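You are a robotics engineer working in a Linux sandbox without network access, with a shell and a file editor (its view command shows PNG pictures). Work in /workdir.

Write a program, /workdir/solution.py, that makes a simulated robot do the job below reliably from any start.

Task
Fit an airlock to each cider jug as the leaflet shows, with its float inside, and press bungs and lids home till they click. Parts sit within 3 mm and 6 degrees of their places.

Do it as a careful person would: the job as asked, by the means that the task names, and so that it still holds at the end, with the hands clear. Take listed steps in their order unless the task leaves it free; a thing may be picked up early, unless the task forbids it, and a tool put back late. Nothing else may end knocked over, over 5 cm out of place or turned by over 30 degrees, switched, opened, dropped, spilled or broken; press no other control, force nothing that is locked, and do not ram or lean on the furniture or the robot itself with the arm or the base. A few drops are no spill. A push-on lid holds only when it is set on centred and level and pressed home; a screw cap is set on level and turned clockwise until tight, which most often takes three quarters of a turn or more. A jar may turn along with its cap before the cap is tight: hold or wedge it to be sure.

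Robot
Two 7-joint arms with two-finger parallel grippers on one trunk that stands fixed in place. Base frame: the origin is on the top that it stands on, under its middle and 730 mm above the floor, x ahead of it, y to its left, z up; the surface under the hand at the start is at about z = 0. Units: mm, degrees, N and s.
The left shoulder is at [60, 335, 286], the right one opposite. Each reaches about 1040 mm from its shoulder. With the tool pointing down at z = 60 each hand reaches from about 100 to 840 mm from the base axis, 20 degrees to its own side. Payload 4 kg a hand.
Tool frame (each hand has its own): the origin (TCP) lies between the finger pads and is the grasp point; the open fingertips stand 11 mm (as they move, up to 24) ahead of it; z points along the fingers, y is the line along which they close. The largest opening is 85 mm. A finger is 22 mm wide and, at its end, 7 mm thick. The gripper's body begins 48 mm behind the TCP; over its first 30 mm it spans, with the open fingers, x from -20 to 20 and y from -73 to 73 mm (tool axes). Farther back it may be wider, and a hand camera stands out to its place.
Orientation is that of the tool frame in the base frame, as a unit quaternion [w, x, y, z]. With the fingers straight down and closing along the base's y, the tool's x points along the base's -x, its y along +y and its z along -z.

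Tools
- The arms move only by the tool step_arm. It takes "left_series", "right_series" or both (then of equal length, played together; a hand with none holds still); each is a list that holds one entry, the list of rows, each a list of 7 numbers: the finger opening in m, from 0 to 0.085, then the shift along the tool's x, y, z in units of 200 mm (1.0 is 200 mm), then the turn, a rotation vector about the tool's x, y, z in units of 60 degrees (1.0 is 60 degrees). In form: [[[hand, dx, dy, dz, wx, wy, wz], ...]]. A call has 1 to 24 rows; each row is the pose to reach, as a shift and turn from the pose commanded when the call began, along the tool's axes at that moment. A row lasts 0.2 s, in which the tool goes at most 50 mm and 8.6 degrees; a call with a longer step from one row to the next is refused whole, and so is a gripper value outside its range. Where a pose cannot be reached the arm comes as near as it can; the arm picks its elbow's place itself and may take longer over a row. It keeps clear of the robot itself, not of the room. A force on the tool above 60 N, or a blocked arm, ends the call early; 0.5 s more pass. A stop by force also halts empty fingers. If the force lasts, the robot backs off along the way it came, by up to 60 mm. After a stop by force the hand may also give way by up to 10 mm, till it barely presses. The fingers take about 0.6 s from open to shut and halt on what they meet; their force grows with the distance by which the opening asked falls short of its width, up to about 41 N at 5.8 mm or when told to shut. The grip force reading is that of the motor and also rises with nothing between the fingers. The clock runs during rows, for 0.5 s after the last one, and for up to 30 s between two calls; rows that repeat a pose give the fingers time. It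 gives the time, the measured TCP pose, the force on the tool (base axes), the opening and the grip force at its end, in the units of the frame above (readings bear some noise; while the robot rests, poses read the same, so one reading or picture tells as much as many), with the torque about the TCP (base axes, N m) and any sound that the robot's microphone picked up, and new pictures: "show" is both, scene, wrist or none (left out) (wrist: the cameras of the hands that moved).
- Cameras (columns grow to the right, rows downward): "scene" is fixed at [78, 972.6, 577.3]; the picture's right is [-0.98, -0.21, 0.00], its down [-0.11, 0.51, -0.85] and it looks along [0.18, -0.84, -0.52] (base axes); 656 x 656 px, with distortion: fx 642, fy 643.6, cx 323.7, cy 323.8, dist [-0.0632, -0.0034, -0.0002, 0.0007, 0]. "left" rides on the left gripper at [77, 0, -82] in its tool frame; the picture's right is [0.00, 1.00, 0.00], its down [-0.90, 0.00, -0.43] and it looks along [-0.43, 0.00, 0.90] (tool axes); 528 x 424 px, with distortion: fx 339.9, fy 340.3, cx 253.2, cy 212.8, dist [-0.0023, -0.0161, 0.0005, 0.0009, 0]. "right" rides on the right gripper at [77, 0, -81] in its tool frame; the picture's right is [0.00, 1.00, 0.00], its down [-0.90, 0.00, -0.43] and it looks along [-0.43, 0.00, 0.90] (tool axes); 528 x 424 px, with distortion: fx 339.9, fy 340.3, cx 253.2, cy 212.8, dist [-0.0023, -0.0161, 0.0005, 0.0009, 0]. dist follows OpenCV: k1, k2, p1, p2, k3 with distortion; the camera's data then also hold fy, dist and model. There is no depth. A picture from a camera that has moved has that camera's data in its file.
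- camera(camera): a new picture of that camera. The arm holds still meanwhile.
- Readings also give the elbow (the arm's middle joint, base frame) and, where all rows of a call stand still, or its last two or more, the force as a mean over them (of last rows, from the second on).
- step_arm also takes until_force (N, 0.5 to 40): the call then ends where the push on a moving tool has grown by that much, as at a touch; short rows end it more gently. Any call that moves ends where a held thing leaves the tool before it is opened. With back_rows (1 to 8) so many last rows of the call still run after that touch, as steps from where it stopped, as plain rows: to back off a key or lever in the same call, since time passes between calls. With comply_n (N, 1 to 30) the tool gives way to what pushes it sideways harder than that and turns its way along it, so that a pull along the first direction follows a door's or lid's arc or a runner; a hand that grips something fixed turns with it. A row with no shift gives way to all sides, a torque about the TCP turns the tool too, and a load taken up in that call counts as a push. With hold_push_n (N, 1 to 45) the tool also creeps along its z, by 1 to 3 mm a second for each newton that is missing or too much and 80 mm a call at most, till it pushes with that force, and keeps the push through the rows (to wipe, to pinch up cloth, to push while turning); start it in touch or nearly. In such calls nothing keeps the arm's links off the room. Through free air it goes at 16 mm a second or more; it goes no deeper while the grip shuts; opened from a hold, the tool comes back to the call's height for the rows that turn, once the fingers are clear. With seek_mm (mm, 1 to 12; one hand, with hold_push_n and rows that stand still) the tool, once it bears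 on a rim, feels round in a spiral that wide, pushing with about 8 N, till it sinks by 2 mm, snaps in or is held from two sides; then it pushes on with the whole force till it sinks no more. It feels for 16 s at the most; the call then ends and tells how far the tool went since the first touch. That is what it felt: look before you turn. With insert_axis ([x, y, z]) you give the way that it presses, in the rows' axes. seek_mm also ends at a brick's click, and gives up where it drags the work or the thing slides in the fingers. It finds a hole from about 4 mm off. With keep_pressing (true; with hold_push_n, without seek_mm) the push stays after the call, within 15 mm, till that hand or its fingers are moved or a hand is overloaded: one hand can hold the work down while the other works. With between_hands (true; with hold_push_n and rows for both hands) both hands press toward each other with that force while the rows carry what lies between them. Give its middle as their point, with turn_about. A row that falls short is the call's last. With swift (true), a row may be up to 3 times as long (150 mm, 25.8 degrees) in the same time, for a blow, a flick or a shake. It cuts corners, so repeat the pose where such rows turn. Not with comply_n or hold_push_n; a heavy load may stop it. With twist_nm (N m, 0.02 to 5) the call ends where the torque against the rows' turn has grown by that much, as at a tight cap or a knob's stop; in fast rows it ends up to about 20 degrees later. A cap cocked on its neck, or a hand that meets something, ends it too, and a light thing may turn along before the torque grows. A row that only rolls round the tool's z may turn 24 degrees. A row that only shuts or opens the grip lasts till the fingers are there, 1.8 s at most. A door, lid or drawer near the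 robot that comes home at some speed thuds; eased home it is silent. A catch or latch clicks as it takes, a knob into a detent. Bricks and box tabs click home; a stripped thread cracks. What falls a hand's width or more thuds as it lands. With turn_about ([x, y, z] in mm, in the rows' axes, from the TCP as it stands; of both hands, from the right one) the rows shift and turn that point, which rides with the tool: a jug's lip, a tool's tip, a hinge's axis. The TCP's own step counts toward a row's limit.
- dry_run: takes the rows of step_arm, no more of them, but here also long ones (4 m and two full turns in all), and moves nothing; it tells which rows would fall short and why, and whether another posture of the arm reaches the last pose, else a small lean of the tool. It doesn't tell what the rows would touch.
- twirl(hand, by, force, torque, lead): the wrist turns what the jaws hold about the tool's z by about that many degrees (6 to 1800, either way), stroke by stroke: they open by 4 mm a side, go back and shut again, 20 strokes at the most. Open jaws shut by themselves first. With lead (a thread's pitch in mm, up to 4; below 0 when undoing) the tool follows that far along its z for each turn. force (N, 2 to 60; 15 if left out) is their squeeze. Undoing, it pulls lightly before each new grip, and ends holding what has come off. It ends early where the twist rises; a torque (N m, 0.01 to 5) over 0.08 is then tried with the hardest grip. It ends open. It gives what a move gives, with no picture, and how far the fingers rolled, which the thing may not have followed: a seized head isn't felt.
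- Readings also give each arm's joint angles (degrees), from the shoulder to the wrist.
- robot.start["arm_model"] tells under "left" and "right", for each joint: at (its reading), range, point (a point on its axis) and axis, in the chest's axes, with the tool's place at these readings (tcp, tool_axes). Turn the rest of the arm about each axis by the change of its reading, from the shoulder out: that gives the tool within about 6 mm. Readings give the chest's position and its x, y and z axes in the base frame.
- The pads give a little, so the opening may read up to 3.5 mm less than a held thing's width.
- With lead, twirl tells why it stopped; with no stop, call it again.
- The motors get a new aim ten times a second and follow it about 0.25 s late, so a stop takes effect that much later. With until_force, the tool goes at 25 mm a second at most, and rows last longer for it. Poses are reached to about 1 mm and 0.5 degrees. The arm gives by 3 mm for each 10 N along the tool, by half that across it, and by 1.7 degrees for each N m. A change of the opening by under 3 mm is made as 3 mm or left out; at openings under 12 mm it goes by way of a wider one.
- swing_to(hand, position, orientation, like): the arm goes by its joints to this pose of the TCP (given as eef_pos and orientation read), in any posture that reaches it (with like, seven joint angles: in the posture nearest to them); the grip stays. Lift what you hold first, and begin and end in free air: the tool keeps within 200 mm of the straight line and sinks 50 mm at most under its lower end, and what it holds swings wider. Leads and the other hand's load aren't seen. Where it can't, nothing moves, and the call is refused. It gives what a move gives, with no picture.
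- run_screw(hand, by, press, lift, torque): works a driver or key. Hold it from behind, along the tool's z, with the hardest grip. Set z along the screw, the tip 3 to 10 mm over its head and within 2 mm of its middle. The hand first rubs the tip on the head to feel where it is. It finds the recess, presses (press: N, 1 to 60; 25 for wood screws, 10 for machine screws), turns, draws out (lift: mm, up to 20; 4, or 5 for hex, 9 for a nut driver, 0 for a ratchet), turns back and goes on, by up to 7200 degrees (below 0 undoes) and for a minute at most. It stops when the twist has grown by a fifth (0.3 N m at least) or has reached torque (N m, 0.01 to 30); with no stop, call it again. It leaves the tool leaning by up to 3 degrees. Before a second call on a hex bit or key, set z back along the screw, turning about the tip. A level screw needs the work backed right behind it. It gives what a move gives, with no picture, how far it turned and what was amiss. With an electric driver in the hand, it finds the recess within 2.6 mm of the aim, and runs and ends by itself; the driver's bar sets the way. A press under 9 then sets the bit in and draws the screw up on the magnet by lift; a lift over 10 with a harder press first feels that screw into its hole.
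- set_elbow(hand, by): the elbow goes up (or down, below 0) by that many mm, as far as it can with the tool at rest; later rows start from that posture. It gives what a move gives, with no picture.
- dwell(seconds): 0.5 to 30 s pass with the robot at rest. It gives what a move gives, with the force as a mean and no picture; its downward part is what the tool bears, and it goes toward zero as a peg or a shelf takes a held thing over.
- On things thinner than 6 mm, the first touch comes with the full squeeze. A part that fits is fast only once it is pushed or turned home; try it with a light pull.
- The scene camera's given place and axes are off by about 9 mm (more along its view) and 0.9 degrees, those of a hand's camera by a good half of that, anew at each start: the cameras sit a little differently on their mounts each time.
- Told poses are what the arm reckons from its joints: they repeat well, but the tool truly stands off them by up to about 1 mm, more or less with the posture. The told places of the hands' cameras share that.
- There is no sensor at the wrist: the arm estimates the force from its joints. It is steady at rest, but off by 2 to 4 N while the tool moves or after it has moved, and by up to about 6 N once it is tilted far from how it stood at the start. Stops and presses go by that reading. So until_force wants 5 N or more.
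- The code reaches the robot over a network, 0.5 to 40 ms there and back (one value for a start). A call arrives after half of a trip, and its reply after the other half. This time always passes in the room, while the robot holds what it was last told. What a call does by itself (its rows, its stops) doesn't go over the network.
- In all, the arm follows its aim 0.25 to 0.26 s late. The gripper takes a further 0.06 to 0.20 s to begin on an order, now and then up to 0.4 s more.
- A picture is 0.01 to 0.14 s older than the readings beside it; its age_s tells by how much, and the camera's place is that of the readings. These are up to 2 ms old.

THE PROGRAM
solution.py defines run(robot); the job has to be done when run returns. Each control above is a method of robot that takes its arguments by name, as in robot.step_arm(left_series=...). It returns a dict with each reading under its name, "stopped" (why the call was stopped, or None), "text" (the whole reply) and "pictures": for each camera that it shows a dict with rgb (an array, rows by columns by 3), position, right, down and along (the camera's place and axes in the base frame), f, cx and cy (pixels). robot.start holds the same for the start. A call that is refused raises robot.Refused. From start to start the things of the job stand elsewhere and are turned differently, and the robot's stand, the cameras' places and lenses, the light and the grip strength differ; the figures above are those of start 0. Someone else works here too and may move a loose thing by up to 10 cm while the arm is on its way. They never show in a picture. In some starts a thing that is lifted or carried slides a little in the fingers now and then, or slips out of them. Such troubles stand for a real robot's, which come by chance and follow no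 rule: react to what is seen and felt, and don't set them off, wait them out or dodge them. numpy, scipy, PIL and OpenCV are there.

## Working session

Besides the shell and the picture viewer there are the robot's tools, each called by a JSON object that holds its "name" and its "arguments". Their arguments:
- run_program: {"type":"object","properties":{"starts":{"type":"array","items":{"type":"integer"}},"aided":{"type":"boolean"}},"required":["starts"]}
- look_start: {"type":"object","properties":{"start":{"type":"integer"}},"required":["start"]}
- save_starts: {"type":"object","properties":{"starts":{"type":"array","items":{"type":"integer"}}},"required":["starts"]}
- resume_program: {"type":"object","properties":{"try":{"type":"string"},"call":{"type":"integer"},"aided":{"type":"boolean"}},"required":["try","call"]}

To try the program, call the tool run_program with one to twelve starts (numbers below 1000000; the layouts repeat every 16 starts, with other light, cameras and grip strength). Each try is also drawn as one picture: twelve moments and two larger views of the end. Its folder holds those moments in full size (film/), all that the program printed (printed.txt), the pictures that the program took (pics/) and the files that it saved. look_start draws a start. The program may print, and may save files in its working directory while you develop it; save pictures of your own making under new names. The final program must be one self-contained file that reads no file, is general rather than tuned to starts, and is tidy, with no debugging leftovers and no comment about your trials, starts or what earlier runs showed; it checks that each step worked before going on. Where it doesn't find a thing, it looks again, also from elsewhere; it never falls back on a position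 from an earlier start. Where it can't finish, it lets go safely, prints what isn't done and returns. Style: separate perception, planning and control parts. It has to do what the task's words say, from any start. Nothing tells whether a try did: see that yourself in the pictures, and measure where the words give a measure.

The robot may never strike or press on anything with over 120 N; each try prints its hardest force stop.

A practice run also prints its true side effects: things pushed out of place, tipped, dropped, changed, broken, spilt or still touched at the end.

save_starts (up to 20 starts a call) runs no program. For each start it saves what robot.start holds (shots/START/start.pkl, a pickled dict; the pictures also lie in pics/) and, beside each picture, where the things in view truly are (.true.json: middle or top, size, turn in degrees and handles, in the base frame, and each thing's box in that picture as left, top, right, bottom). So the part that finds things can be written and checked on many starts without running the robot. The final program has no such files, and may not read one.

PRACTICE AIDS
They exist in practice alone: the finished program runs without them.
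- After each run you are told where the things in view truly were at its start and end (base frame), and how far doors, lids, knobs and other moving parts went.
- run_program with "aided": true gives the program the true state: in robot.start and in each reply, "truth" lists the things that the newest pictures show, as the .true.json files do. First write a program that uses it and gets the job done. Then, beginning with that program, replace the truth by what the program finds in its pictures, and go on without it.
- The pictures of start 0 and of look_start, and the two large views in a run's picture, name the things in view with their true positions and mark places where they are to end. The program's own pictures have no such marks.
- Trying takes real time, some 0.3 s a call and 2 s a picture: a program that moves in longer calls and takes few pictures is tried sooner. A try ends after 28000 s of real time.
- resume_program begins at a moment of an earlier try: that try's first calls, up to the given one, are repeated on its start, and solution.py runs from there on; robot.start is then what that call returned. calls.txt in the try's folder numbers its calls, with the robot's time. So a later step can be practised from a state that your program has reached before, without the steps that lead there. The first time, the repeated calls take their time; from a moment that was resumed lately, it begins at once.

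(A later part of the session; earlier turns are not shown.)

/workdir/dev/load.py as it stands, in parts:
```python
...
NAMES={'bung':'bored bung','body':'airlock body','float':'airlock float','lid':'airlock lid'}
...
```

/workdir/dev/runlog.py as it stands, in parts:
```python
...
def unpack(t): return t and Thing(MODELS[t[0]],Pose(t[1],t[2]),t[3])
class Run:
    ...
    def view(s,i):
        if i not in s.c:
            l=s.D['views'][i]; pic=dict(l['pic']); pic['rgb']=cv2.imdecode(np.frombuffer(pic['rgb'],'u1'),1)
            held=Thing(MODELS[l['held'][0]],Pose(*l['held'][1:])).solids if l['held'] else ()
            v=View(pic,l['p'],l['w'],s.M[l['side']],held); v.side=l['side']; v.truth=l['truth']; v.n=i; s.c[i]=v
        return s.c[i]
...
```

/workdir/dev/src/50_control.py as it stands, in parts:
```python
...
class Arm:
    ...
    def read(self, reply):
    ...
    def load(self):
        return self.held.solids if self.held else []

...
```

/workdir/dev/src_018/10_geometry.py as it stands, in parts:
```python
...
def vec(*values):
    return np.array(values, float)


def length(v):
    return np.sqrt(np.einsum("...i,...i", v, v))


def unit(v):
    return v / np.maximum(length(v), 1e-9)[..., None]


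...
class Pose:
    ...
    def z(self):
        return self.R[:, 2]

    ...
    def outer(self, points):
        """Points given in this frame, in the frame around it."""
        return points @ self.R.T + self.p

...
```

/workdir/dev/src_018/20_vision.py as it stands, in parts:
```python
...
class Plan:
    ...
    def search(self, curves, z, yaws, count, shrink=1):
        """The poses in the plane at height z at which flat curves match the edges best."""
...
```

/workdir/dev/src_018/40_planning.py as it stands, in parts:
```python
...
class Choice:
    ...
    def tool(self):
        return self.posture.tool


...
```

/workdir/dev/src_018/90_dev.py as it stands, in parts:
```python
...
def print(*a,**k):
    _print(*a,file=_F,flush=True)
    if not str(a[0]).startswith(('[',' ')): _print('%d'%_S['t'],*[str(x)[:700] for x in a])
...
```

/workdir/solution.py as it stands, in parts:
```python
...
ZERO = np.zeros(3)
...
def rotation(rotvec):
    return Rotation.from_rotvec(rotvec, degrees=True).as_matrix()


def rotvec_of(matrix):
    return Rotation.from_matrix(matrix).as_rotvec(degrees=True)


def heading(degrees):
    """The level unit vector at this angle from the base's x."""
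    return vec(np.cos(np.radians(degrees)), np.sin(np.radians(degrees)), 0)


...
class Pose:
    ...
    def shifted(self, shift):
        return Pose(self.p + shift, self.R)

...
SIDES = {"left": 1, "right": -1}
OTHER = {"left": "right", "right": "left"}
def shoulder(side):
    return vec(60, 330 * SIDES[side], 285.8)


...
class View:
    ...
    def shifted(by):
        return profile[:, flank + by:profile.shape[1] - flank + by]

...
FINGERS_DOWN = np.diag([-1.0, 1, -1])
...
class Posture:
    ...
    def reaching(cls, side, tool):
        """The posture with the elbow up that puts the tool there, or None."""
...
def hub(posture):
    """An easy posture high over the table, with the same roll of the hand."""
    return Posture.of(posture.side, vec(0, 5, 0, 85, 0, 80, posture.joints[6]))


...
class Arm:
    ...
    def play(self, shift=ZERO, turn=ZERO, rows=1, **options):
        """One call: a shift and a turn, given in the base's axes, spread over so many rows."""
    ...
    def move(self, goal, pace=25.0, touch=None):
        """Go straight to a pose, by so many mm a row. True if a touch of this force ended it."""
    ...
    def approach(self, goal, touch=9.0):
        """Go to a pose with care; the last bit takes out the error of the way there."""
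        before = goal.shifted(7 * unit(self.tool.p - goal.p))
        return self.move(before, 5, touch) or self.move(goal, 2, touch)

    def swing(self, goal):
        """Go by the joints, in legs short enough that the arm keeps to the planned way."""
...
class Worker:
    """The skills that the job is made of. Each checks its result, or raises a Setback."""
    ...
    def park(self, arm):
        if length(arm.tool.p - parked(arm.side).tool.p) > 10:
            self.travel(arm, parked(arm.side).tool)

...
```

```bash
cd /workdir && grep -h -A1 "^VERDICT" runs/01[3-8]_*/log.txt | grep -o -E "fl:[0-9]+/-?[0-9]+/t[0-9]+" | sort | uniq -c | sort -k1,1nr | head -30; grep -n -B2 -A12 "^FLOAT\|^TUBE\|^BODY\|^LID" dev/src/10_geometry.py | head -70
```

```text
     35 fl:1/0/t0
     17 fl:2/0/t0
      9 fl:0/0/t0
      8 fl:100/0/t0
      4 fl:175/-173/t0
      4 fl:271/-173/t0
      4 fl:88/-173/t0
      4 fl:98/0/t0
      4 fl:99/0/t0
      3 fl:3/0/t0
      2 fl:101/0/t0
      2 fl:103/-181/t90
      2 fl:116/-164/t0
      2 fl:198/0/t0
      2 fl:202/-181/t90
      2 fl:215/-164/t0
      2 fl:265/-173/t0
      2 fl:3/0/t4
      2 fl:302/-181/t90
      2 fl:314/-164/t0
      2 fl:354/-173/t0
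      2 fl:447/-173/t0
      2 fl:98/0/t4
272-             ((4.75, 25, EDGE, UP), (6.4, 27, EDGE, UP), (18.3, 27, EDGE, UP),
273-              (19.3, 26, EDGE, OUT), (4.75, 0, EDGE, DOWN)))
274:BODY = Shape("body", ((3.2, 0), (4.5, 5), (4.5, 32.7), (16.5, 32.7), (16.5, 89), (16.25, 90)),
275-             ((15.6, 90, ANY_LINE, UP), (16.5, 60, DARK_LINE, OUT)))
276:FLOAT = Shape("float", ((10.5, 0), (10.5, 34.6), (9.5, 36)),
277-              ((9.5, 36, EDGE, UP), (9.3, 0, EDGE, DOWN)))
278:LID = Shape("lid", ((19, 0), (19, 11), (18, 12)), ((19, 11, EDGE, OUT), (17.2, 0, EDGE, DOWN)))
279:TUBE = joined(ring(4.5, 74.5, spacing=1), ring(2.7, 74.5, spacing=1))     # in the body's cup
280-RESTING_TILTS = {BUNG: (0, 63, 180), BODY: (90, 180), FLOAT: (0, 90, 180), LID: (0, 180)}
281-
282-
283-@dataclass(frozen=True, eq=False)
284-class Squeezed:
285-    """A shape as it looks when it is scaled along its axes, like rubber in a grip."""
286-    shape: Shape
287-    scale: np.ndarray
288-
289-    def seen_from(self, eye):
290-        curves = self.shape.seen_from(eye / self.scale)
291-        return Curves(curves.points * self.scale, unit(curves.tangents * self.scale), curves.look)
```

```bash
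cd /workdir && export OMP_NUM_THREADS=1 OPENBLAS_NUM_THREADS=1 && cat > dev/t57.py <<'E'
import pickle,glob,sys,re,numpy as np
for d in sorted(glob.glob('/workdir/runs/'+sys.argv[1])):
    D=pickle.load(open(d+'/log.pkl','rb')); hist={}
    for i,l in enumerate(D['views']):
        T=l['truth']; c=[t for t in T if t['name']=='cider carrier']
        if not c: continue
        c=c[0]; ax=np.array([np.cos(np.radians(c['yaw'])),np.sin(np.radians(c['yaw']))])
        for t in T:
            if t['name']=='airlock float' and 187<t['centre'][2]<194:
                p=np.array(t['centre'][:2]); j=int(round((p-c['centre'][:2])@ax/100))
                b=[u for u in T if u['name']=='airlock body' and np.hypot(*(p-u['centre'][:2]))<10]
                if b: hist.setdefault(j,[]).append((tuple((p-b[0]['centre'][:2]).astype(int).tolist()),t['tilt']))
    s=''
    for j,h in sorted(hist.items()):
        u=[h[0]]+[b for a,b in zip(h,h[1:]) if a!=b]
        s+=' | '+'>'.join('%d,%d'%o+('t%d'%t if t else '') for o,t in (u if len(u)<5 else u[:2]+u[-2:]))
    txt=open(d+'/log.txt').read(); k=txt.find('ERRAND lid'); miss=[]
    for part in txt[k:].split('   seat ')[1:]:
        seg=part.split('lowered')[0]; m=re.search(r'lowered: foot \[([^\]]*)\]',part)
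        miss.append('%d(%s)'%(seg.count('stopped stopped'),' '.join(m.group(1).split()) if m else ''))
    print(d[-12:],s,'   LIDS',' '.join(miss))
E
python dev/t57.py '01[78]_*'
```

```text
/017_start64  | -1,0 | -1,0 | -1,2>0,2>-1,2    LIDS 0(-0.1 -0.1 2.7) 0(0. 0.3 3.3) 0(0.1 -0.6 3.8)
/017_start66  | 1,0 | 0,1 | -1,0    LIDS 0(0.3 -0. 3.1) 0(-0.2 0.1 2.4) 0(-0.2 -0.1 3.3)
/017_start67  | -1,1>-1,2 | 0,0>1,1t1>0,1>1,1 | 0,0    LIDS 2(-0.6 0.9 3.6) 0(0.2 -0.1 3.4) 0(-0.2 -0.3 2.8)
/017_start69  | 0,-1 | 0,0    LIDS 
/017_start70  | 0,-2 | 0,0>-1,0 | 0,1    LIDS 0(0.2 -0.2 2.7) 0(0.3 -0.2 2.8) 0(-0.1 -0.2 3.1)
/017_start71  | -1,0 | 0,-1    LIDS 
/017_start72  | 0,1 | 0,0 | 0,0    LIDS 0(0.1 -0.1 3.4) 0(-0.1 -0.1 2.6) 0(-0.1 0.2 3.3)
/017_start74  | 0,0 | 0,0 | 0,0    LIDS 0(-0. -0.1 3.1) 0(-0.2 0. 2.6) 0(-0.3 -0.5 2.7)
/017_start76  | 0,2 | 0,0 | 0,-1    LIDS 0(-0.2 0.1 3.7) 0(0.4 0.1 3.) 2(-0.7 -0.2 2.9)
/017_start79  | 0,0 | 0,0 | 0,0    LIDS 0(0.3 -0.5 3.6) 0(-0.4 -0.4 2.6) 0(-0.4 0.1 2.6)
/017_start87     LIDS 
/017_start88  | 0,0 | -1,-1>-1,0 | 0,0    LIDS 0(0.1 0.1 2.7) 0(0.1 -0.2 3.5) 0(-0.1 0.3 3.2)
018_start100  | 0,2 | 1,2>2,1 | 0,0>1,0    LIDS 0(0.2 -0.2 4.) 2(-0.9 -0.6 3.5) 0(0. 0.1 3.5)
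018_start101  | 0,0 | 0,0>0,-1 | -1,0>0,0    LIDS 0(0.4 -0.3 3.4) 0(-0.2 0.1 3.1) 0(-0.1 -0.2 2.3)
018_start103  | 0,0 | 0,0    LIDS 
018_start105  | 0,0 | 0,0>0,1 | 1,1    LIDS 0(-0.3 -0.5 2.8) 0(0.4 -0.2 3.1) 0(0.1 0.6 3.1)
018_start107  | 0,0 | 0,1 | 1,0    LIDS 0(0.2 0.3 3.) 0(0.8 0.3 2.5) 0(-0.2 0.1 3.)
018_start109  | -1,0 | 0,1>1,0 | 0,0>1,0    LIDS 0(-0.2 -0.3 3.3) 0(-0. 0. 2.) 0(0. 0.2 3.9)
018_start110  | 0,1>-1,1 | 0,0>1,0>2,0>2,-1 | 0,1    LIDS 0(-0. -0.3 2.9) 0(-0.6 0.3 3.3) 0(-0.4 0.1 2.8)
018_start119  | 1,0 | -1,1>-3,2t6>-2,1t4>-2,2t4 | 1,-1>-1,-1>0,0    LIDS 4(0.3 -0.5 3.7) 2(-1. -0.9 2.7) 0(0. -0.2 2.9)
/018_start69  | 0,-1 | 1,0>1,0t1>1,0 | 1,1    LIDS 0(-0. -0.3 3.2) 0(0. 0.7 3.1) 0(0.4 -0. 3.1)
/018_start96  | 2,1 | 1,0 | 0,1    LIDS 0(-0.1 -0.1 3.1) 0(0.5 -0.1 2.6) 0(-0. -0.1 3.)
/018_start97  | 0,1>1,1 | 1,0>0,1t1>0,1>0,0 | 1,2>1,1    LIDS 0(-0.6 0.6 3.3) 0(-0.1 -0.2 3.5) 0(-0.3 -0.3 3.1)
/018_start99  | -2,-1 | -1,0 | 0,-1    LIDS 0(0. -0.3 2.7) 0(0.3 -0.2 2.9) 6(-1. -1.2 2.8)
```

```bash
cd /workdir && cat dev/t49.py | head -50; head -c 1500 dev/t48.py; sed -n 1,20p runs/018_start119/calls.txt
```

```text
# float offsets after release in the tool's level axes, against the error of the last move
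exec(open('/workdir/dev/runlog.py').read())
import re,os
rows=[]
for d in sorted(glob.glob('/workdir/runs/%s_*'%sys.argv[1])):
    R=Run(d.split('/')[-1]); tag=d[-2:]; hold=None
    txt=open(d+'/log.txt' if os.path.exists(d+'/log.txt') else d+'/printed.txt').read()
    low={int(m[1]):vec(*map(float,m[2].split())) for m in re.finditer(r'v(\d+)\]\s+lowered: foot \[([^\]]*)\]',txt)}
    for e in R.events:
        if e['kind']=='inhand' and e['seen']: hold=e
        if e['kind']!='refit' or e['part'][0]!='float' or tuple(e['slack'])!=(2,2,1.5,1.5,1.5,0) or not e['ok']: continue
        part=unpack(e['part']); V=[R.view(i) for i in e['views']]; W=R.world(e); jug=int(round(W.props['carrier'].pose.inner(part.pose.p)[0]/100)*100)
        f=W.find_seated(FLOAT,jug,V); b=refit(W.seated(BODY,jug),V,(1.5,1.5,1,1,1,0),W.screens_for(jug))
        if not f or hold['views'][-1] not in low: continue
        h=unpack(hold['seen']); hv=R.view(hold['views'][-1]); y=unit(hv.tool.R[:,1]*vec(1,1,0)); x=np.cross(Z,y); x*=np.sign(x@(hv.tool.R[:,0]+0.2*hv.tool.z*0-hv.tool.z*0) or 1) if abs(hv.tool.z[2])>.5 else np.sign(x@hv.tool.z)
        off=f.pose.outer(36*Z)-b.pose.outer(76*Z); ex=low[hold['views'][-1]]; lean=Grasp(0,h.pose.inverse(),0).lean
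        rows.append((off@x,off@y,ex@x,ex@y,lean)); print(tag,jug,np.array(rows[-1]),'drop %.0f'%ex[2])
    R.c.clear()
A=np.array(rows); A=A[length(A[:,:2])<3]
print('off mean',A[:,:2].mean(0),'sd',A[:,:2].std(0),'exec mean',A[:,2:4].mean(0),'sd',A[:,2:4].std(0),'rest mean',(A[:,:2]-A[:,2:4]).mean(0),'sd',(A[:,:2]-A[:,2:4]).std(0))
# history of seated floats in the truth
exec(open('/workdir/dev/runlog.py').read())
for d in sorted(glob.glob('/workdir/runs/%s*'%sys.argv[1])):
    R=Run(d.split('/')[-1]); H=[]
    for i,l in enumerate(R.D['views']):
        for t in l['truth']:
            if t['name']=='airlock float' and 188<t['centre'][2]<194 and not (l['held'] and l['held'][0]=='float' and False):
                p=vec(*t['centre']); h=next((h for h in H if length(h[-1][1]-p)<8),None)
                if h is None: H.append([(i,p,t['tilt'],t['yaw'])])
                elif length(h[-1][1]-p)>0 or h[-1][2]!=t['tilt'] or h[-1][3]!=t['yaw']: h.append((i,p,t['tilt'],t['yaw']))
    for h in H:
        if len(h)>1: print(d[-2:],' -> '.join('v%d %s t%d y%d'%(i,(p-h[0][1]).astype(int),t,y) for i,p,t,y in h))
1 4.3 s swing_to
2 8.6 s swing_to
3 15.4 s swing_to
4 22.1 s swing_to
5 22.8 s step_arm
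6 27.5 s swing_to
7 28.2 s step_arm
8 33.2 s swing_to
9 34.0 s step_arm
10 38.3 s swing_to
11 39.0 s step_arm
12 43.1 s swing_to
13 47.2 s swing_to
14 47.9 s step_arm
15 51.9 s swing_to
16 55.8 s swing_to
17 56.5 s step_arm
18 61.6 s swing_to
19 66.8 s swing_to
20 67.5 s step_arm
```

```bash
cd /workdir && export OMP_NUM_THREADS=1 OPENBLAS_NUM_THREADS=1 && (python dev/t49.py 017 > /tmp/o0.txt 2>&1 &); python dev/t49.py 018 > /tmp/o1.txt 2>&1; sleep 5; paste /tmp/o0.txt /tmp/o1.txt | cut -c1-200
```

```text
64 100 [ -0.14  -0.67  -0.09  -0.63 -10.02] drop 27	00 0 [ 1.9   0.49  0.03  0.36 -0.45] drop 27
64 0 [ -1.5    0.11  -0.48  -0.47 -23.58] drop 34	00 -100 [  0.42   0.21   0.24   0.2  -10.15] drop 28
64 -100 [ 0.99  1.29 -0.13  0.4  74.47] drop 27	00 100 [  1.03  -1.7    0.48  -0.15 -20.2 ] drop 33
66 100 [ 0.8   0.34  0.49  0.07 -0.15] drop 27	01 0 [-0.07  0.13  0.56  0.24 -9.79] drop 27
66 0 [-0.61 -0.01 -0.6  -0.08 -0.18] drop 27	01 -100 [ -0.3    0.15  -0.42   0.43 -10.09] drop 27
66 -100 [ -0.04  -0.61  -0.21  -0.22 -10.48] drop 27	01 100 [  0.21   0.38  -0.16   0.15 -20.3 ] drop 32
67 -100 [-0.08  0.02  0.37 -0.51 -0.18] drop 26	03 -100 [-0.17 -0.1  -0.5  -0.1  -0.12] drop 27
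67 0 [  0.2   -0.12   0.28  -0.1  -10.  ] drop 26	03 100 [  0.36   0.02   0.01  -0.41 -20.17] drop 32
67 100 [-0.59  1.7  -0.14 -0.49 81.7 ] drop 31	05 100 [-0.06  0.52  0.13  0.29 -0.01] drop 27
69 100 [ 0.48 -0.35  0.19 -0.6   9.7 ] drop 26	05 0 [ 0.23 -0.11  0.15 -0.14 -0.38] drop 27
69 0 [ 0.91  0.14  0.51 -0.89 -9.98] drop 27	05 -100 [ 1.07  0.11 -0.28  0.06 -0.39] drop 27
70 100 [ 1.65  0.71  0.88 -0.18 -0.53] drop 28	07 100 [ 0.1   0.41  0.21  0.07 -0.  ] drop 27
70 -100 [-0.25  0.77 -0.6   0.7  -0.16] drop 26	07 0 [  0.59  -0.39  -0.19  -0.7  -10.35] drop 28
70 0 [-0.23  0.22 -0.   -0.3   9.62] drop 27	07 -100 [-0.4   0.79  0.03  0.73 10.12] drop 27
71 100 [-0.61  0.51 -0.63  0.5   0.06] drop 26	09 100 [-0.15 -0.31 -0.12 -0.29 -0.05] drop 28
71 -100 [ 0.83 -0.11  0.05 -0.19 -0.87] drop 25	09 0 [  1.08  -0.19   0.06   0.08 -20.73] drop 27
72 -100 [-0.12 -0.32  0.08  0.31 -0.22] drop 27	09 -100 [-0.88 -0.21 -0.49  0.1  74.67] drop 26
72 0 [ 0.65  0.39  0.14 -0.04 10.04] drop 27	10 100 [ 0.83 -0.03  0.56 -0.31 -0.22] drop 27
72 100 [  0.51  -0.36   0.16  -0.15 -11.89] drop 29	10 0 [-0.1   0.6   0.14  0.71  0.16] drop 28
74 -100 [ 0.05 -0.18  0.22 -0.05  0.08] drop 26	10 -100 [ 0.48 -0.09 -0.19 -0.13  0.1 ] drop 27
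74 0 [  0.56   0.07   0.18   0.09 -10.19] drop 27	19 -100 [ 0.62  0.18 -0.24  0.21 -0.59] drop 28
74 100 [  0.03  -0.03   0.14   0.03 -20.42] drop 33	19 100 [ 0.51 -0.08  0.6   0.07 -0.24] drop 27
76 0 [ 0.14  0.39 -0.14 -0.17  0.03] drop 27	19 0 [ -0.6   -1.08  -0.21  -0.37 -19.88] drop 32
76 -100 [ 1.22  0.57 -0.31  0.05 -0.49] drop 27	69 0 [  0.76  -0.07  -0.07  -0.12 -10.24] drop 27
76 100 [-1.    1.48  0.31  0.44 89.86] drop 38	69 -100 [  0.66  -0.58  -0.08  -0.21 -10.12] drop 28
79 100 [ 0.28 -0.08  0.22  0.    0.35] drop 27	69 100 [ -0.57   0.81   0.65   0.43 -20.38] drop 32
79 0 [-0.4   0.14  0.11 -0.19 -0.16] drop 28	96 -100 [  1.    -0.5   -0.01   0.14 -10.26] drop 28
79 -100 [  0.23  -0.2   -0.09   0.27 -10.43] drop 27	96 0 [  0.78   0.14  -0.22   0.06 -10.32] drop 28
88 100 [ 0.05  0.   -0.15 -0.14 -0.28] drop 27	96 100 [  1.73   0.12  -0.11  -0.19 -20.36] drop 33
88 0 [ 0.12  0.57 -0.09  0.4   9.6 ] drop 27	97 100 [ 0.22  0.34  0.11  0.17 -0.12] drop 27
88 -100 [  0.6    0.17   0.33   0.15 -10.17] drop 27	97 0 [ 0.28  0.29 -0.1   0.4   9.92] drop 27
off mean [0.15 0.21] sd [0.65 0.55] exec mean [ 0.03 -0.06] sd [0.34 0.36] rest mean [0.12 0.28] sd [0.55 0.54]	97 -100 [  1.69   0.17   0.16   0.25 -10.58] drop 28
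	99 -100 [-0.05  0.39  0.02  0.51  0.06] drop 26
	99 0 [ 0.21 -0.79  0.66 -0.25 10.04] drop 26
	99 100 [ 1.1   1.9  -0.65  0.56 81.81] drop 31
	off mean [0.41 0.05] sd [0.65 0.59] exec mean [0.02 0.08] sd [0.33 0.32] rest mean [ 0.39 -0.03] sd [0.73 0.44]
```

```bash
cd /workdir && export OMP_NUM_THREADS=1 OPENBLAS_NUM_THREADS=1 && cat > dev/t58.py <<'E'
# errors of the seat and of the held part at the close looks, against the (rounded) truth
exec(open('/workdir/dev/runlog.py').read())
import re,os
rows={}
for d in sorted(glob.glob('/workdir/runs/01[478]_*')):
    R=Run(d.split('/')[-1]); hold=None
    for e in R.events:
        if e['kind']=='inhand' and e['seen'] and len(e['views'])==2: hold=e
        if e['kind']!='refit' or not e['ok'] or tuple(e['slack'])!=(1.5,1.5,1,1,1,0) or not hold or hold['views']!=e['views']: continue
        h=unpack(hold['seen']); b=unpack(e['seen']); es=[]; eh=[]
        for i in e['views']:
            v=R.view(i); T=v.truth
            def err(t,p):
                c=[vec(*u['centre']) for u in T if u['name']==NAMES[t.model.name]]
                c=min(c,key=lambda c:length(c-p),default=None)
                return p-c if c is not None and length(p-c)<5 else None
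            a=err(b,b.middle); c=err(h,v.tool.outer(h.middle))
            if a is not None: es.append(a+(b.pose.outer(b.model.height*Z)-b.middle)*vec(1,1,0))
            if c is not None: eh.append(c)
        if not es or not eh: continue
        y=unit(v.tool.R[:,1]*vec(1,1,0)); x=np.cross(Z,y); x*=np.sign(x@v.tool.R[:,0]) if abs(v.tool.z[2])>.5 else np.sign(x@v.tool.z)
        es,eh=np.mean(es,0),np.mean(eh,0); net=es-eh
        rows.setdefault((h.model.name,v.side),[]).append([net[0],net[1],net@x,net@y,es[0],es[1],eh[0],eh[1],es@x,es@y,eh@x,eh@y,x[0]])
    R.c.clear()
print('net base xy | net tool xy | seat base | hand base | seat tool | hand tool | tool x . base x')
for k,A in sorted(rows.items()):
    A=np.array(A); print(k,len(A)); print('  mean',A.mean(0)); print('  sd  ',A.std(0))
E
python dev/t58.py
```

```text
net base xy | net tool xy | seat base | hand base | seat tool | hand tool | tool x . base x
('body', 'left') 79
  mean [ 0.06  0.16  0.42 -0.03 -0.08  0.13 -0.13 -0.04 -0.17 -0.01 -0.59  0.02  0.15]
  sd   [0.54 0.48 0.45 0.41 0.49 0.39 0.67 0.48 0.47 0.4  0.47 0.35 0.75]
('body', 'right') 20
  mean [-0.    0.42  0.44 -0.11 -0.13  0.08 -0.13 -0.34 -0.33 -0.01 -0.77  0.09  0.2 ]
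  sd   [0.45 0.82 0.81 0.44 0.54 0.53 0.62 0.97 0.57 0.39 0.77 0.52 0.53]
('float', 'left') 80
  mean [-0.14  0.1   0.03 -0.03 -0.36 -0.01 -0.22 -0.11 -0.44 -0.03 -0.47  0.    0.38]
  sd   [0.45 0.46 0.54 0.39 0.53 0.47 0.43 0.56 0.5  0.43 0.46 0.35 0.59]
('float', 'right') 13
  mean [-0.33  0.01  0.41  0.05 -0.09  0.18  0.24  0.17 -0.21 -0.09 -0.62 -0.14 -0.18]
  sd   [0.58 0.62 0.67 0.45 0.7  0.62 0.65 0.72 0.54 0.76 0.53 0.58 0.58]
('lid', 'left') 73
  mean [-0.08  0.17 -0.15  0.02 -0.07  0.28  0.01  0.12 -0.41  0.05 -0.26  0.04 -0.19]
  sd   [0.43 0.44 0.46 0.41 0.52 0.45 0.41 0.43 0.43 0.45 0.41 0.36 0.64]
('lid', 'right') 14
  mean [ 0.02  0.15  0.18  0.05 -0.06  0.09 -0.09 -0.06 -0.19  0.06 -0.37  0.01  0.42]
  sd   [0.48 0.27 0.47 0.25 0.37 0.49 0.48 0.45 0.31 0.51 0.42 0.37 0.72]
```

```bash
cd /workdir && cat dev/build.py && mkdir -p dev/x && cat > dev/x/exec_test.py <<'E'

def run(robot):
    np.set_printoptions(precision=2, suppress=True, linewidth=200)
    w = Worker(robot); rng = np.random.default_rng(1); res = {}
    for side in SIDES:
        arm = w.arms[side]; s = SIDES[side]
        w.park(w.arms[OTHER[side]])
        for trial in range(6):
            while True:
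                R = rotation(rng.uniform(0, 360) * Z) @ rotation(rng.choice([0, 0, 10, -10, -20, 30]) * Y) @ FINGERS_DOWN
                goal = Pose(vec(rng.uniform(230, 420), s * rng.uniform(-100, 300), 330), R)
                p = Posture.reaching(side, goal)
                if p and p.strain < 0.3 and Posture.reaching(side, goal.shifted(60 * Z)): break
            arm.swing(Posture.reaching(side, goal.shifted(60 * Z)))
            def err(g): return (arm.tool.outer(25 * Z) - g.outer(25 * Z))[:2]
            side_ = [heading(rng.uniform(0, 360)) * 40 + 40 * Z for _ in range(2)]
            for look in side_:
                for how in 'ABCD':
                    arm.move(goal.shifted(look)); arm.move(goal.shifted(25 * Z)); log = [err(goal)]
                    if how == 'A':
                        for h, pace in ((10, 5), (3, 2)): arm.move(goal.shifted(h * Z), pace, 9); log.append(err(goal))
                    if how == 'B':
                        for h, pace in ((10, 5), (7, 2), (5, 2), (4, 2), (3, 2)): arm.move(goal.shifted(h * Z), pace, 9); log.append(err(goal))
                    if how == 'C':
                        t = np.cross(Z, unit((goal.p - shoulder(side)) * vec(1, 1, 0)))
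                        for h, pace, a in ((17, 5, 5), (10, 5, 2.5), (3, 2, 0)): arm.move(goal.shifted(h * Z + a * t), pace, 9); log.append(err(goal.shifted(a * t)))
                    if how == 'D':
                        for h, pace in ((10, 5), (3, 2)): arm.move(goal.shifted(h * Z), pace, 9); log.append(err(goal))
                        for k in range(3):
                            arm.play(rows=3); log.append(err(goal))
                    arm.move(goal.shifted(-1 * Z), 0.6, 6); log.append(err(goal))
                    res.setdefault(how, []).append(log[-1])
                    print(side, trial, how, *log)
        arm.swing(hub(arm.posture))
    for how, v in res.items(): print(how, 'rms', np.sqrt(np.mean(np.sum(np.square(v), 1))), 'max', length(np.array(v)).max())
E
python dev/build.py && cat dev/x/exec_test.py >> solution.py
```

```text
import glob,sys
fs=sorted(glob.glob('/workdir/dev/src/[0-8]*.py'))
if len(sys.argv)>1: fs.append('/workdir/dev/src/90_dev.py')
fs+=sys.argv[2:]
open('/workdir/solution.py','w').write('\n\n'.join(open(f).read().strip('\n')+'\n' for f in fs))
```

{"name": "run_program", "arguments": {"starts": [0], "aided": true}}

```text
start 0: the program ran to its end; ended at 900 s after 679 calls; force stops 0; side effects: none; picture: runs/019_start0/film.png
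truly, at the start (base frame, mm): cider carrier middle [269.0, 180.0, 76.0], turned -87.0 degrees; airlock body middle [474.0, 476.0, 16.0], turned -82.0 degrees; airlock float middle [204.0, 537.0, 27.0], turned -88.0 degrees; airlock body middle [286.0, 484.0, 58.0], turned -88.0 degrees; airlock float middle [206.0, 482.0, 27.0], turned -88.0 degrees; airlock body middle [383.0, 390.0, 45.0], turned -94.0 degrees; airlock float middle [208.0, 427.0, 27.0], turned -88.0 degrees; bored bung middle [217.0, -29.0, 23.0], turned 148.0 degrees; airlock lid middle [305.0, -40.0, 15.0], turned -90.0 degrees; bored bung middle [245.0, -95.0, 23.0], turned -90.0 degrees; airlock lid middle [340.0, -95.0, 15.0], turned -90.0 degrees; bored bung middle [191.0, -153.0, 23.0], turned 83.0 degrees; airlock lid middle [345.0, -266.0, 6.0], turned -63.0 degrees; airlock board middle [266.0, 484.0, 23.0], turned -88.0 degrees; airlock leaflet middle [538.0, 240.0, 133.0], turned -96.0 degrees; bung board middle [270.0, -95.0, 5.0], turned -90.0 degrees
truly, at the end (base frame, mm): cider carrier middle [269.0, 180.0, 76.0], turned -87.0 degrees; airlock body middle [474.0, 476.0, 16.0], turned -82.0 degrees; airlock float middle [204.0, 537.0, 27.0], turned -88.0 degrees; airlock body middle [286.0, 484.0, 58.0], turned -88.0 degrees; airlock float middle [206.0, 482.0, 27.0], turned -88.0 degrees; airlock body middle [383.0, 390.0, 45.0], turned -94.0 degrees; airlock float middle [208.0, 427.0, 27.0], turned -88.0 degrees; bored bung middle [217.0, -29.0, 23.0], turned 148.0 degrees; bored bung middle [245.0, -95.0, 23.0], turned -90.0 degrees; bored bung middle [191.0, -153.0, 23.0], turned 83.0 degrees; airlock lid middle [345.0, -266.0, 6.0], turned -63.0 degrees; airlock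 board middle [266.0, 484.0, 23.0], turned -88.0 degrees; empty cider bottle middle [800.0, -120.0, 220.0], turned 180.0 degrees
 [-0.05  0.18]
right 2 C [ 0.39 -0.11] [-0.82  0.22] [0.83 0.15] [-0.28 -0.27] [-0.53 -0.47]
right 2 D [0.39 0.19] [-0.73 -0.4 ] [0.33 0.7 ] [0.13 0.7 ] [0.23 0.7 ] [0.23 0.7 ] [ 0.35 -1.15]
right 3 A [-0.57 -0.15] [0.9  0.23] [-0.4  -0.01] [-0.03 -0.24]
right 3 B [-0.12 -0.58] [-0.1   0.27] [0.1  0.37] [-0.07  0.27] [-0.07 -0.83] [0.31 0.46] [-0.3   0.27]
right 3 C [-0.06 -0.45] [0.04 0.16] [-0.3   0.48] [ 0.08 -0.23] [ 0.6  -0.22]
right 3 D [-1.09 -0.27] [ 0.29 -0.13] [-0.21  0.77] [0.02 0.81] [0.02 0.81] [0.02 0.81] [ 0.4 -0.5]
right 3 A [0.02 0.14] [0.31 0.01] [0.31 0.11] [-0.49 -0.19]
right 3 B [-0.27  0.62] [ 0.28 -0.43] [ 0.48 -0.43] [0.01 0.65] [-0.39 -0.56] [-0.09  0.65] [ 0.31 -0.45]
right 3 C [-0.43  0.06] [-0.04  0.02] [ 0.09 -0.27] [-0.31 -0.16] [ 0.17 -0.16]
right 3 D [-0.36  0.42] [0.15 0.  ] [-0.12  0.17] [-0.05  0.18] [-0.05  0.18] [-0.05  0.18] [-0.13  0.05]
right 4 A [ 0.78 -0.01] [-0.42  0.04] [ 0.13 -0.27] [0.43 0.23]
right 4 B [ 0.63 -0.42] [0.13 0.63] [-0.23 -0.55] [0.09 1.13] [ 0.29 -0.32] [ 0.02 -0.  ] [-0.02 -0.66]
right 4 C [1.18 0.19] [-0.49 -0.71] [0.45 0.52] [-0.82  0.49] [ 0.78 -0.11]
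right 4 D [ 0.62 -0.3 ] [0.04 0.89] [ 0.23 -0.26] [ 0.23 -0.36] [ 0.23 -0.36] [ 0.23 -0.36] [-0.57  0.04]
right 4 A [-0.47  0.49] [0.63 0.24] [ 0.33 -0.16] [-0.57  0.04]
right 4 B [-0.57  0.29] [0.43 0.24] [ 0.03 -0.76] [-0.37  0.34] [-0.17  0.14] [ 0.93 -0.66] [-0.27  0.14]
right 4 C [-0.27  0.89] [ 0.47 -0.77] [-0.05  0.18] [ 0.03 -0.26] [0.03 0.04]
right 4 D [-0.47  0.59] [ 0.03 -0.06] [ 0.33 -0.26] [ 0.23 -0.26] [ 0.13 -0.26] [ 0.13 -0.26] [0.53 0.14]
right 5 A [-0.12  0.33] [-0.15 -0.46] [ 0.24 -0.45] [ 0.24 -0.15]
right 5 B [-0.51  0.6 ] [-0.44 -0.57] [ 0.68 -0.53] [-0.62  0.61] [ 0.56 -0.27] [-0.52  0.36] [ 0.36 -0.38]
right 5 C [-1.1   0.99] [ 0.69 -0.46] [-0.08  0.22] [ 0.53 -0.15] [-0.57 -0.15]
right 5 D [-0.18  0.93] [ 0.01 -0.99] [-0.56  0.15] [-0.56  0.15] [-0.56  0.15] [-0.56  0.15] [0.32 0.4 ]
right 5 A [-0.34  0.08] [-0.63 -0.07] [0.27 0.03] [0.57 0.16]
right 5 B [-0.9   0.23] [-0.15  0.73] [ 0.08 -0.4 ] [ 0.35 -0.46] [-1.07  0.31] [0.79 0.34] [-0.2  -0.67]
right 5 C [-1.04  0.64] [ 0.69 -0.07] [ 0.12 -0.12] [ 0.03 -0.19] [ 0.13 -0.25]
right 5 D [ 0.06 -0.15] [-0.13  0.7 ] [-0.45 -0.75] [-0.45 -0.75] [-0.45 -0.75] [-0.45 -0.75] [0.45 0.82]
A rms 0.5042074650929554 max 1.0072975853470654
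B rms 0.49716318353240957 max 0.9547725715066174
C rms 0.5578064477073886 max 0.9879196016635886
D rms 0.5851857783785211 max 1.2039220330343163
```

```bash
cd /workdir && python - <<'E'
import re,numpy as np
np.set_printoptions(precision=2,suppress=True)
R={}
for l in open('runs/019_start0/printed.txt'):
    m=re.match(r'(left|right) (\d) (\w) (.*)',l)
    if m: R.setdefault(m[3],[]).append([[float(x) for x in g.split()] for g in re.findall(r'\[([^\]]*)\]',m[4])])
for k,v in R.items():
    v=np.array(v); A=np.concatenate([v[...,0],v[...,1]]); print(k,A.shape,'sd',A.std(0),'sd of cumsum',np.cumsum(A[:,1:],1).std(0)); print(np.corrcoef(A.T))
E
```

```text
A (48, 4) sd [0.46 0.39 0.27 0.35] sd of cumsum [0.39 0.41 0.46]
[[ 1.   -0.28 -0.32 -0.05]
 [-0.28  1.   -0.29 -0.13]
 [-0.32 -0.29  1.   -0.21]
 [-0.05 -0.13 -0.21  1.  ]]
B (48, 7) sd [0.49 0.45 0.46 0.46 0.37 0.42 0.35] sd of cumsum [0.45 0.5  0.44 0.4  0.47 0.44]
[[ 1.   -0.41 -0.22  0.21  0.02 -0.04 -0.13]
 [-0.41  1.   -0.4   0.04 -0.2   0.28 -0.13]
 [-0.22 -0.4   1.   -0.68  0.17 -0.1   0.14]
 [ 0.21  0.04 -0.68  1.   -0.46 -0.12 -0.02]
 [ 0.02 -0.2   0.17 -0.46  1.   -0.43  0.08]
 [-0.04  0.28 -0.1  -0.12 -0.43  1.   -0.6 ]
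 [-0.13 -0.13  0.14 -0.02  0.08 -0.6   1.  ]]
C (48, 5) sd [0.56 0.47 0.38 0.35 0.39] sd of cumsum [0.47 0.4  0.53 0.43]
[[ 1.   -0.64  0.2  -0.34  0.09]
 [-0.64  1.   -0.59  0.15 -0.07]
 [ 0.2  -0.59  1.   -0.18 -0.24]
 [-0.34  0.15 -0.18  1.   -0.55]
 [ 0.09 -0.07 -0.24 -0.55  1.  ]]
D (48, 7) sd [0.51 0.39 0.37 0.35 0.35 0.35 0.41] sd of cumsum [0.39 0.45 0.7  1.01 1.34 1.21]
[[ 1.   -0.55 -0.15 -0.13 -0.12 -0.13 -0.11]
 [-0.55  1.   -0.29 -0.32 -0.33 -0.33  0.03]
 [-0.15 -0.29  1.    0.96  0.96  0.96 -0.42]
 [-0.13 -0.32  0.96  1.    1.    1.   -0.45]
 [-0.12 -0.33  0.96  1.    1.    1.   -0.45]
 [-0.13 -0.33  0.96  1.    1.    1.   -0.46]
 [-0.11  0.03 -0.42 -0.45 -0.45 -0.46  1.  ]]
```

```bash
cd /workdir && cat > dev/x/exec_test.py <<'E'

def run(robot):
    np.set_printoptions(precision=2, suppress=True, linewidth=200)
    w = Worker(robot); rng = np.random.default_rng(1); res = {}
    arm = w.arms['left']; w.park(w.arms['right'])
    def send(cmd, shift, rows, **o):
        whole = np.r_[shift @ cmd.R / 200, ZERO]
        series = [[float(v) for v in (0.085, *whole * k / rows)] for k in range(1, rows + 1)]
        arm.read(robot.step_arm(left_series=[series], **o)); return cmd.shifted(shift)
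    for trial in range(3):
        while True:
            R = rotation(rng.uniform(0, 360) * Z) @ rotation(rng.choice([0, 0, 10, -10, -20, 30]) * Y) @ FINGERS_DOWN
            goal = Pose(vec(rng.uniform(230, 420), rng.uniform(-100, 300), 420), R)
            p = Posture.reaching('left', goal)
            if p and p.strain < 0.3 and Posture.reaching('left', goal.shifted(-120 * Z)): break
        arm.swing(p); cmd = goal
        print('after swing', arm.tool.p - cmd.p, rotvec_of(arm.tool.R @ cmd.R.T))
        for size, rows in ((0.05, 1), (0.2, 1), (0.5, 1), (1, 1), (2, 1), (2, 4), (6, 10), (12, 3), (12, 20)):
            log = []
            for k in range(8):
                cmd = send(cmd, -size * Z, rows); log.append(np.r_[arm.tool.p - cmd.p, rotvec_of(arm.tool.R @ cmd.R.T)])
            log = np.array(log); res.setdefault((size, rows), []).append(log)
            print(trial, size, rows, 'mean', log.mean(0), 'sd', log.std(0))
            cmd = send(cmd, 8 * size * Z, 4)
    for k, v in res.items():
        print(k, 'sd', np.sqrt(np.mean([l.var(0, ddof=1) for l in v], 0)), 'step sd', np.sqrt(np.mean([np.diff(l, axis=0) ** 2 for l in v], (0, 1))))
E
python dev/build.py && cat dev/x/exec_test.py >> solution.py
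```

```text
(no output)
```

{"name": "run_program", "arguments": {"starts": [0], "aided": true}}

```text
start 0: the program ran to its end; ended at 381 s after 251 calls; force stops 0; side effects: none; picture: runs/020_start0/film.png
truly, at the start (base frame, mm): cider carrier middle [269.0, 180.0, 76.0], turned -87.0 degrees; airlock body middle [474.0, 476.0, 16.0], turned -82.0 degrees; airlock float middle [204.0, 537.0, 27.0], turned -88.0 degrees; airlock body middle [286.0, 484.0, 58.0], turned -88.0 degrees; airlock float middle [206.0, 482.0, 27.0], turned -88.0 degrees; airlock body middle [383.0, 390.0, 45.0], turned -94.0 degrees; airlock float middle [208.0, 427.0, 27.0], turned -88.0 degrees; bored bung middle [217.0, -29.0, 23.0], turned 148.0 degrees; airlock lid middle [305.0, -40.0, 15.0], turned -90.0 degrees; bored bung middle [245.0, -95.0, 23.0], turned -90.0 degrees; airlock lid middle [340.0, -95.0, 15.0], turned -90.0 degrees; bored bung middle [191.0, -153.0, 23.0], turned 83.0 degrees; airlock lid middle [345.0, -266.0, 6.0], turned -63.0 degrees; airlock board middle [266.0, 484.0, 23.0], turned -88.0 degrees; airlock leaflet middle [538.0, 240.0, 133.0], turned -96.0 degrees; bung board middle [270.0, -95.0, 5.0], turned -90.0 degrees
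truly, at the end (base frame, mm): cider carrier middle [269.0, 180.0, 76.0], turned -87.0 degrees; airlock body middle [474.0, 476.0, 16.0], turned -82.0 degrees; airlock float middle [204.0, 537.0, 27.0], turned -88.0 degrees; airlock body middle [286.0, 484.0, 58.0], turned -88.0 degrees; airlock float middle [206.0, 482.0, 27.0], turned -88.0 degrees; airlock body middle [383.0, 390.0, 45.0], turned -94.0 degrees; airlock float middle [208.0, 427.0, 27.0], turned -88.0 degrees; bored bung middle [217.0, -29.0, 23.0], turned 148.0 degrees; bored bung middle [245.0, -95.0, 23.0], turned -90.0 degrees; bored bung middle [191.0, -153.0, 23.0], turned 83.0 degrees; airlock lid middle [345.0, -266.0, 6.0], turned -63.0 degrees
 0.07 0.25 0.   0.04 0.  ]
0 12 20 mean [ 0.65  0.22 -0.25  0.08 -0.05  0.15] sd [0.16 0.29 0.16 0.   0.   0.  ]
after swing [-0.13 -0.18  0.2 ] [ 0.2  -0.08  0.3 ]
1 0.05 1 mean [-0.11 -0.18  0.43  0.15  0.05  0.2 ] sd [0.04 0.   0.11 0.   0.   0.  ]
1 0.2 1 mean [-0.08 -0.14  0.44  0.15  0.05  0.2 ] sd [0.07 0.07 0.24 0.   0.   0.  ]
1 0.5 1 mean [ 0.09 -0.11  0.29  0.15  0.05  0.2 ] sd [0.04 0.12 0.34 0.   0.   0.  ]
1 1 1 mean [ 0.11 -0.03  0.42  0.15  0.05  0.2 ] sd [0.09 0.07 0.23 0.   0.   0.  ]
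1 2 1 mean [ 0.09 -0.39  0.41  0.15  0.05  0.2 ] sd [0.08 0.12 0.23 0.   0.   0.  ]
1 2 4 mean [ 0.04 -0.23  0.49  0.15  0.05  0.2 ] sd [0.13 0.09 0.25 0.   0.   0.  ]
1 6 10 mean [ 0.12 -0.18  0.87  0.15  0.05  0.2 ] sd [0.15 0.1  0.29 0.   0.   0.  ]
1 12 3 mean [ 0.16 -0.46  0.92  0.14  0.06  0.2 ] sd [0.18 0.11 0.24 0.03 0.02 0.01]
1 12 20 mean [-0.06 -0.43  0.86  0.15  0.05  0.2 ] sd [0.13 0.23 0.36 0.   0.   0.  ]
after swing [-0.04  0.29  0.5 ] [ 0.02 -0.08 -0.08]
2 0.05 1 mean [-0.04  0.29  0.63 -0.01 -0.19 -0.08] sd [0.   0.   0.11 0.   0.   0.  ]
2 0.2 1 mean [ 0.09  0.24  0.74  0.01 -0.14 -0.06] sd [0.1  0.05 0.25 0.02 0.05 0.04]
2 0.5 1 mean [-0.1   0.33  0.45  0.02 -0.11 -0.06] sd [0.15 0.15 0.32 0.01 0.05 0.04]
2 1 1 mean [-0.1   0.48  0.21  0.02 -0.11 -0.04] sd [0.09 0.11 0.33 0.02 0.05 0.08]
2 2 1 mean [-0.04  0.26  0.01  0.05 -0.08 -0.02] sd [0.09 0.1  0.2  0.04 0.04 0.06]
2 2 4 mean [-0.35  0.58  0.12  0.02 -0.1  -0.08] sd [0.28 0.09 0.22 0.02 0.07 0.  ]
2 6 10 mean [-0.75  0.89 -0.06  0.07 -0.1  -0.14] sd [0.18 0.39 0.25 0.06 0.02 0.05]
2 12 3 mean [-0.75  0.89 -0.08  0.13 -0.12 -0.09] sd [0.18 0.13 0.22 0.   0.   0.  ]
2 12 20 mean [-0.8   0.64  0.3   0.02 -0.11 -0.08] sd [0.24 0.17 0.26 0.01 0.05 0.  ]
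(0.05, 1) sd [0.03 0.   0.12 0.   0.   0.  ] step sd [0.04 0.   0.05 0.   0.   0.  ]
(0.2, 1) sd [0.12 0.05 0.32 0.01 0.03 0.02] step sd [0.11 0.05 0.41 0.01 0.02 0.03]
(0.5, 1) sd [0.11 0.13 0.39 0.01 0.03 0.02] step sd [0.13 0.14 0.6  0.01 0.04 0.02]
(1, 1) sd [0.09 0.1  0.27 0.01 0.03 0.05] step sd [0.13 0.15 0.28 0.01 0.03 0.03]
(2, 1) sd [0.09 0.12 0.21 0.02 0.02 0.03] step sd [0.11 0.18 0.19 0.03 0.04 0.06]
(2, 4) sd [0.22 0.11 0.32 0.01 0.04 0.  ] step sd [0.26 0.14 0.34 0.02 0.05 0.  ]
(6, 10) sd [0.18 0.32 0.28 0.04 0.01 0.03] step sd [0.22 0.34 0.43 0.06 0.02 0.05]
(12, 3) sd [0.18 0.11 0.25 0.02 0.03 0.01] step sd [0.23 0.15 0.35 0.03 0.04 0.01]
(12, 20) sd [0.2  0.26 0.29 0.01 0.03 0.  ] step sd [0.2  0.36 0.48 0.01 0.03 0.  ]
```

```bash
cd /workdir && cat > dev/x/exec_test.py <<'E'

def run(robot):
    np.set_printoptions(precision=2, suppress=True, linewidth=200)
    w = Worker(robot); rng = np.random.default_rng(2); res = {}; calls = {}
    for side in SIDES:
        arm = w.arms[side]; s = SIDES[side]
        w.park(w.arms[OTHER[side]])
        for trial in range(9):
            while True:
                R = rotation(rng.uniform(0, 360) * Z) @ rotation(rng.choice([0, 0, 10, -10, -20, 30]) * Y) @ FINGERS_DOWN
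                goal = Pose(vec(rng.uniform(230, 420), s * rng.uniform(-100, 300), 330), R)
                p = Posture.reaching(side, goal)
                if p and p.strain < 0.3 and Posture.reaching(side, goal.shifted(60 * Z)): break
            arm.swing(Posture.reaching(side, goal.shifted(60 * Z)))
            def err(): return (arm.tool.outer(25 * Z) - goal.outer(25 * Z)) * vec(1, 1, 0)
            for look in [heading(rng.uniform(0, 360)) * 40 + 40 * Z for _ in range(2)]:
                for how in 'AEFG':
                    arm.move(goal.shifted(look)); arm.move(goal.shifted(25 * Z)); arm.approach(goal.shifted(3 * Z)); n = 0
                    if how == 'A': arm.move(goal, 0.6, 6)
                    if how == 'G': arm.play(-3 * Z - 0.5 * err(), rows=5, until_force=6)
                    if how in 'EF':
                        for n in range(7):
                            if length(err()) < 0.25 or n == 6: break
                            arm.play(-(0.5 if how == 'E' else 0.9) * err())
                        before = length(err())
                        arm.play(-3 * Z - (0.5 * err() if n == 6 else 0), rows=5, until_force=6)
                        calls.setdefault(how, []).append((n, before))
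                    res.setdefault(how, []).append(err())
        arm.swing(hub(arm.posture))
    for how, v in res.items(): print(how, 'rms', np.sqrt(np.mean(np.sum(np.square(v), 1))), 'max', length(np.array(v)).max(), np.mean(calls.get(how, [0]), 0))
E
python dev/build.py && cat dev/x/exec_test.py >> solution.py
```

```text
(no output)
```

{"name": "run_program", "arguments": {"starts": [0], "aided": true}}

```text
start 0: the program ran to its end; ended at 1248 s after 1021 calls; force stops 0; side effects: none; picture: runs/021_start0/film.png
truly, at the start (base frame, mm): cider carrier middle [269.0, 180.0, 76.0], turned -87.0 degrees; airlock body middle [474.0, 476.0, 16.0], turned -82.0 degrees; airlock float middle [204.0, 537.0, 27.0], turned -88.0 degrees; airlock body middle [286.0, 484.0, 58.0], turned -88.0 degrees; airlock float middle [206.0, 482.0, 27.0], turned -88.0 degrees; airlock body middle [383.0, 390.0, 45.0], turned -94.0 degrees; airlock float middle [208.0, 427.0, 27.0], turned -88.0 degrees; bored bung middle [217.0, -29.0, 23.0], turned 148.0 degrees; airlock lid middle [305.0, -40.0, 15.0], turned -90.0 degrees; bored bung middle [245.0, -95.0, 23.0], turned -90.0 degrees; airlock lid middle [340.0, -95.0, 15.0], turned -90.0 degrees; bored bung middle [191.0, -153.0, 23.0], turned 83.0 degrees; airlock lid middle [345.0, -266.0, 6.0], turned -63.0 degrees; airlock board middle [266.0, 484.0, 23.0], turned -88.0 degrees; airlock leaflet middle [538.0, 240.0, 133.0], turned -96.0 degrees; bung board middle [270.0, -95.0, 5.0], turned -90.0 degrees
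truly, at the end (base frame, mm): cider carrier middle [269.0, 180.0, 76.0], turned -87.0 degrees; airlock body middle [474.0, 476.0, 16.0], turned -82.0 degrees; airlock float middle [204.0, 537.0, 27.0], turned -88.0 degrees; airlock body middle [286.0, 484.0, 58.0], turned -88.0 degrees; airlock float middle [206.0, 482.0, 27.0], turned -88.0 degrees; airlock body middle [383.0, 390.0, 45.0], turned -94.0 degrees; airlock float middle [208.0, 427.0, 27.0], turned -88.0 degrees; bored bung middle [217.0, -29.0, 23.0], turned 148.0 degrees; airlock lid middle [305.0, -40.0, 15.0], turned -90.0 degrees; bored bung middle [245.0, -95.0, 23.0], turned -90.0 degrees; airlock lid middle [340.0, -95.0, 15.0], turned -90.0 degrees; bored bung middle [191.0, -153.0, 23.0], turned 83.0 degrees; airlock lid middle [345.0, -266.0, 6.0], turned -63.0 degrees; airlock board middle [266.0, 484.0, 23.0], turned -88.0 degrees; empty cider bottle middle [800.0, -120.0, 220.0], turned 180.0 degrees
A rms 0.5064074793150729 max 1.0199240988414553 0.0
E rms 0.4393813137361706 max 0.9412163286725679 [3.56 0.41]
F rms 0.4787016390768184 max 1.3115469788390948 [3.75 0.42]
G rms 0.49478981420592905 max 0.9584403120379952 0.0
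```

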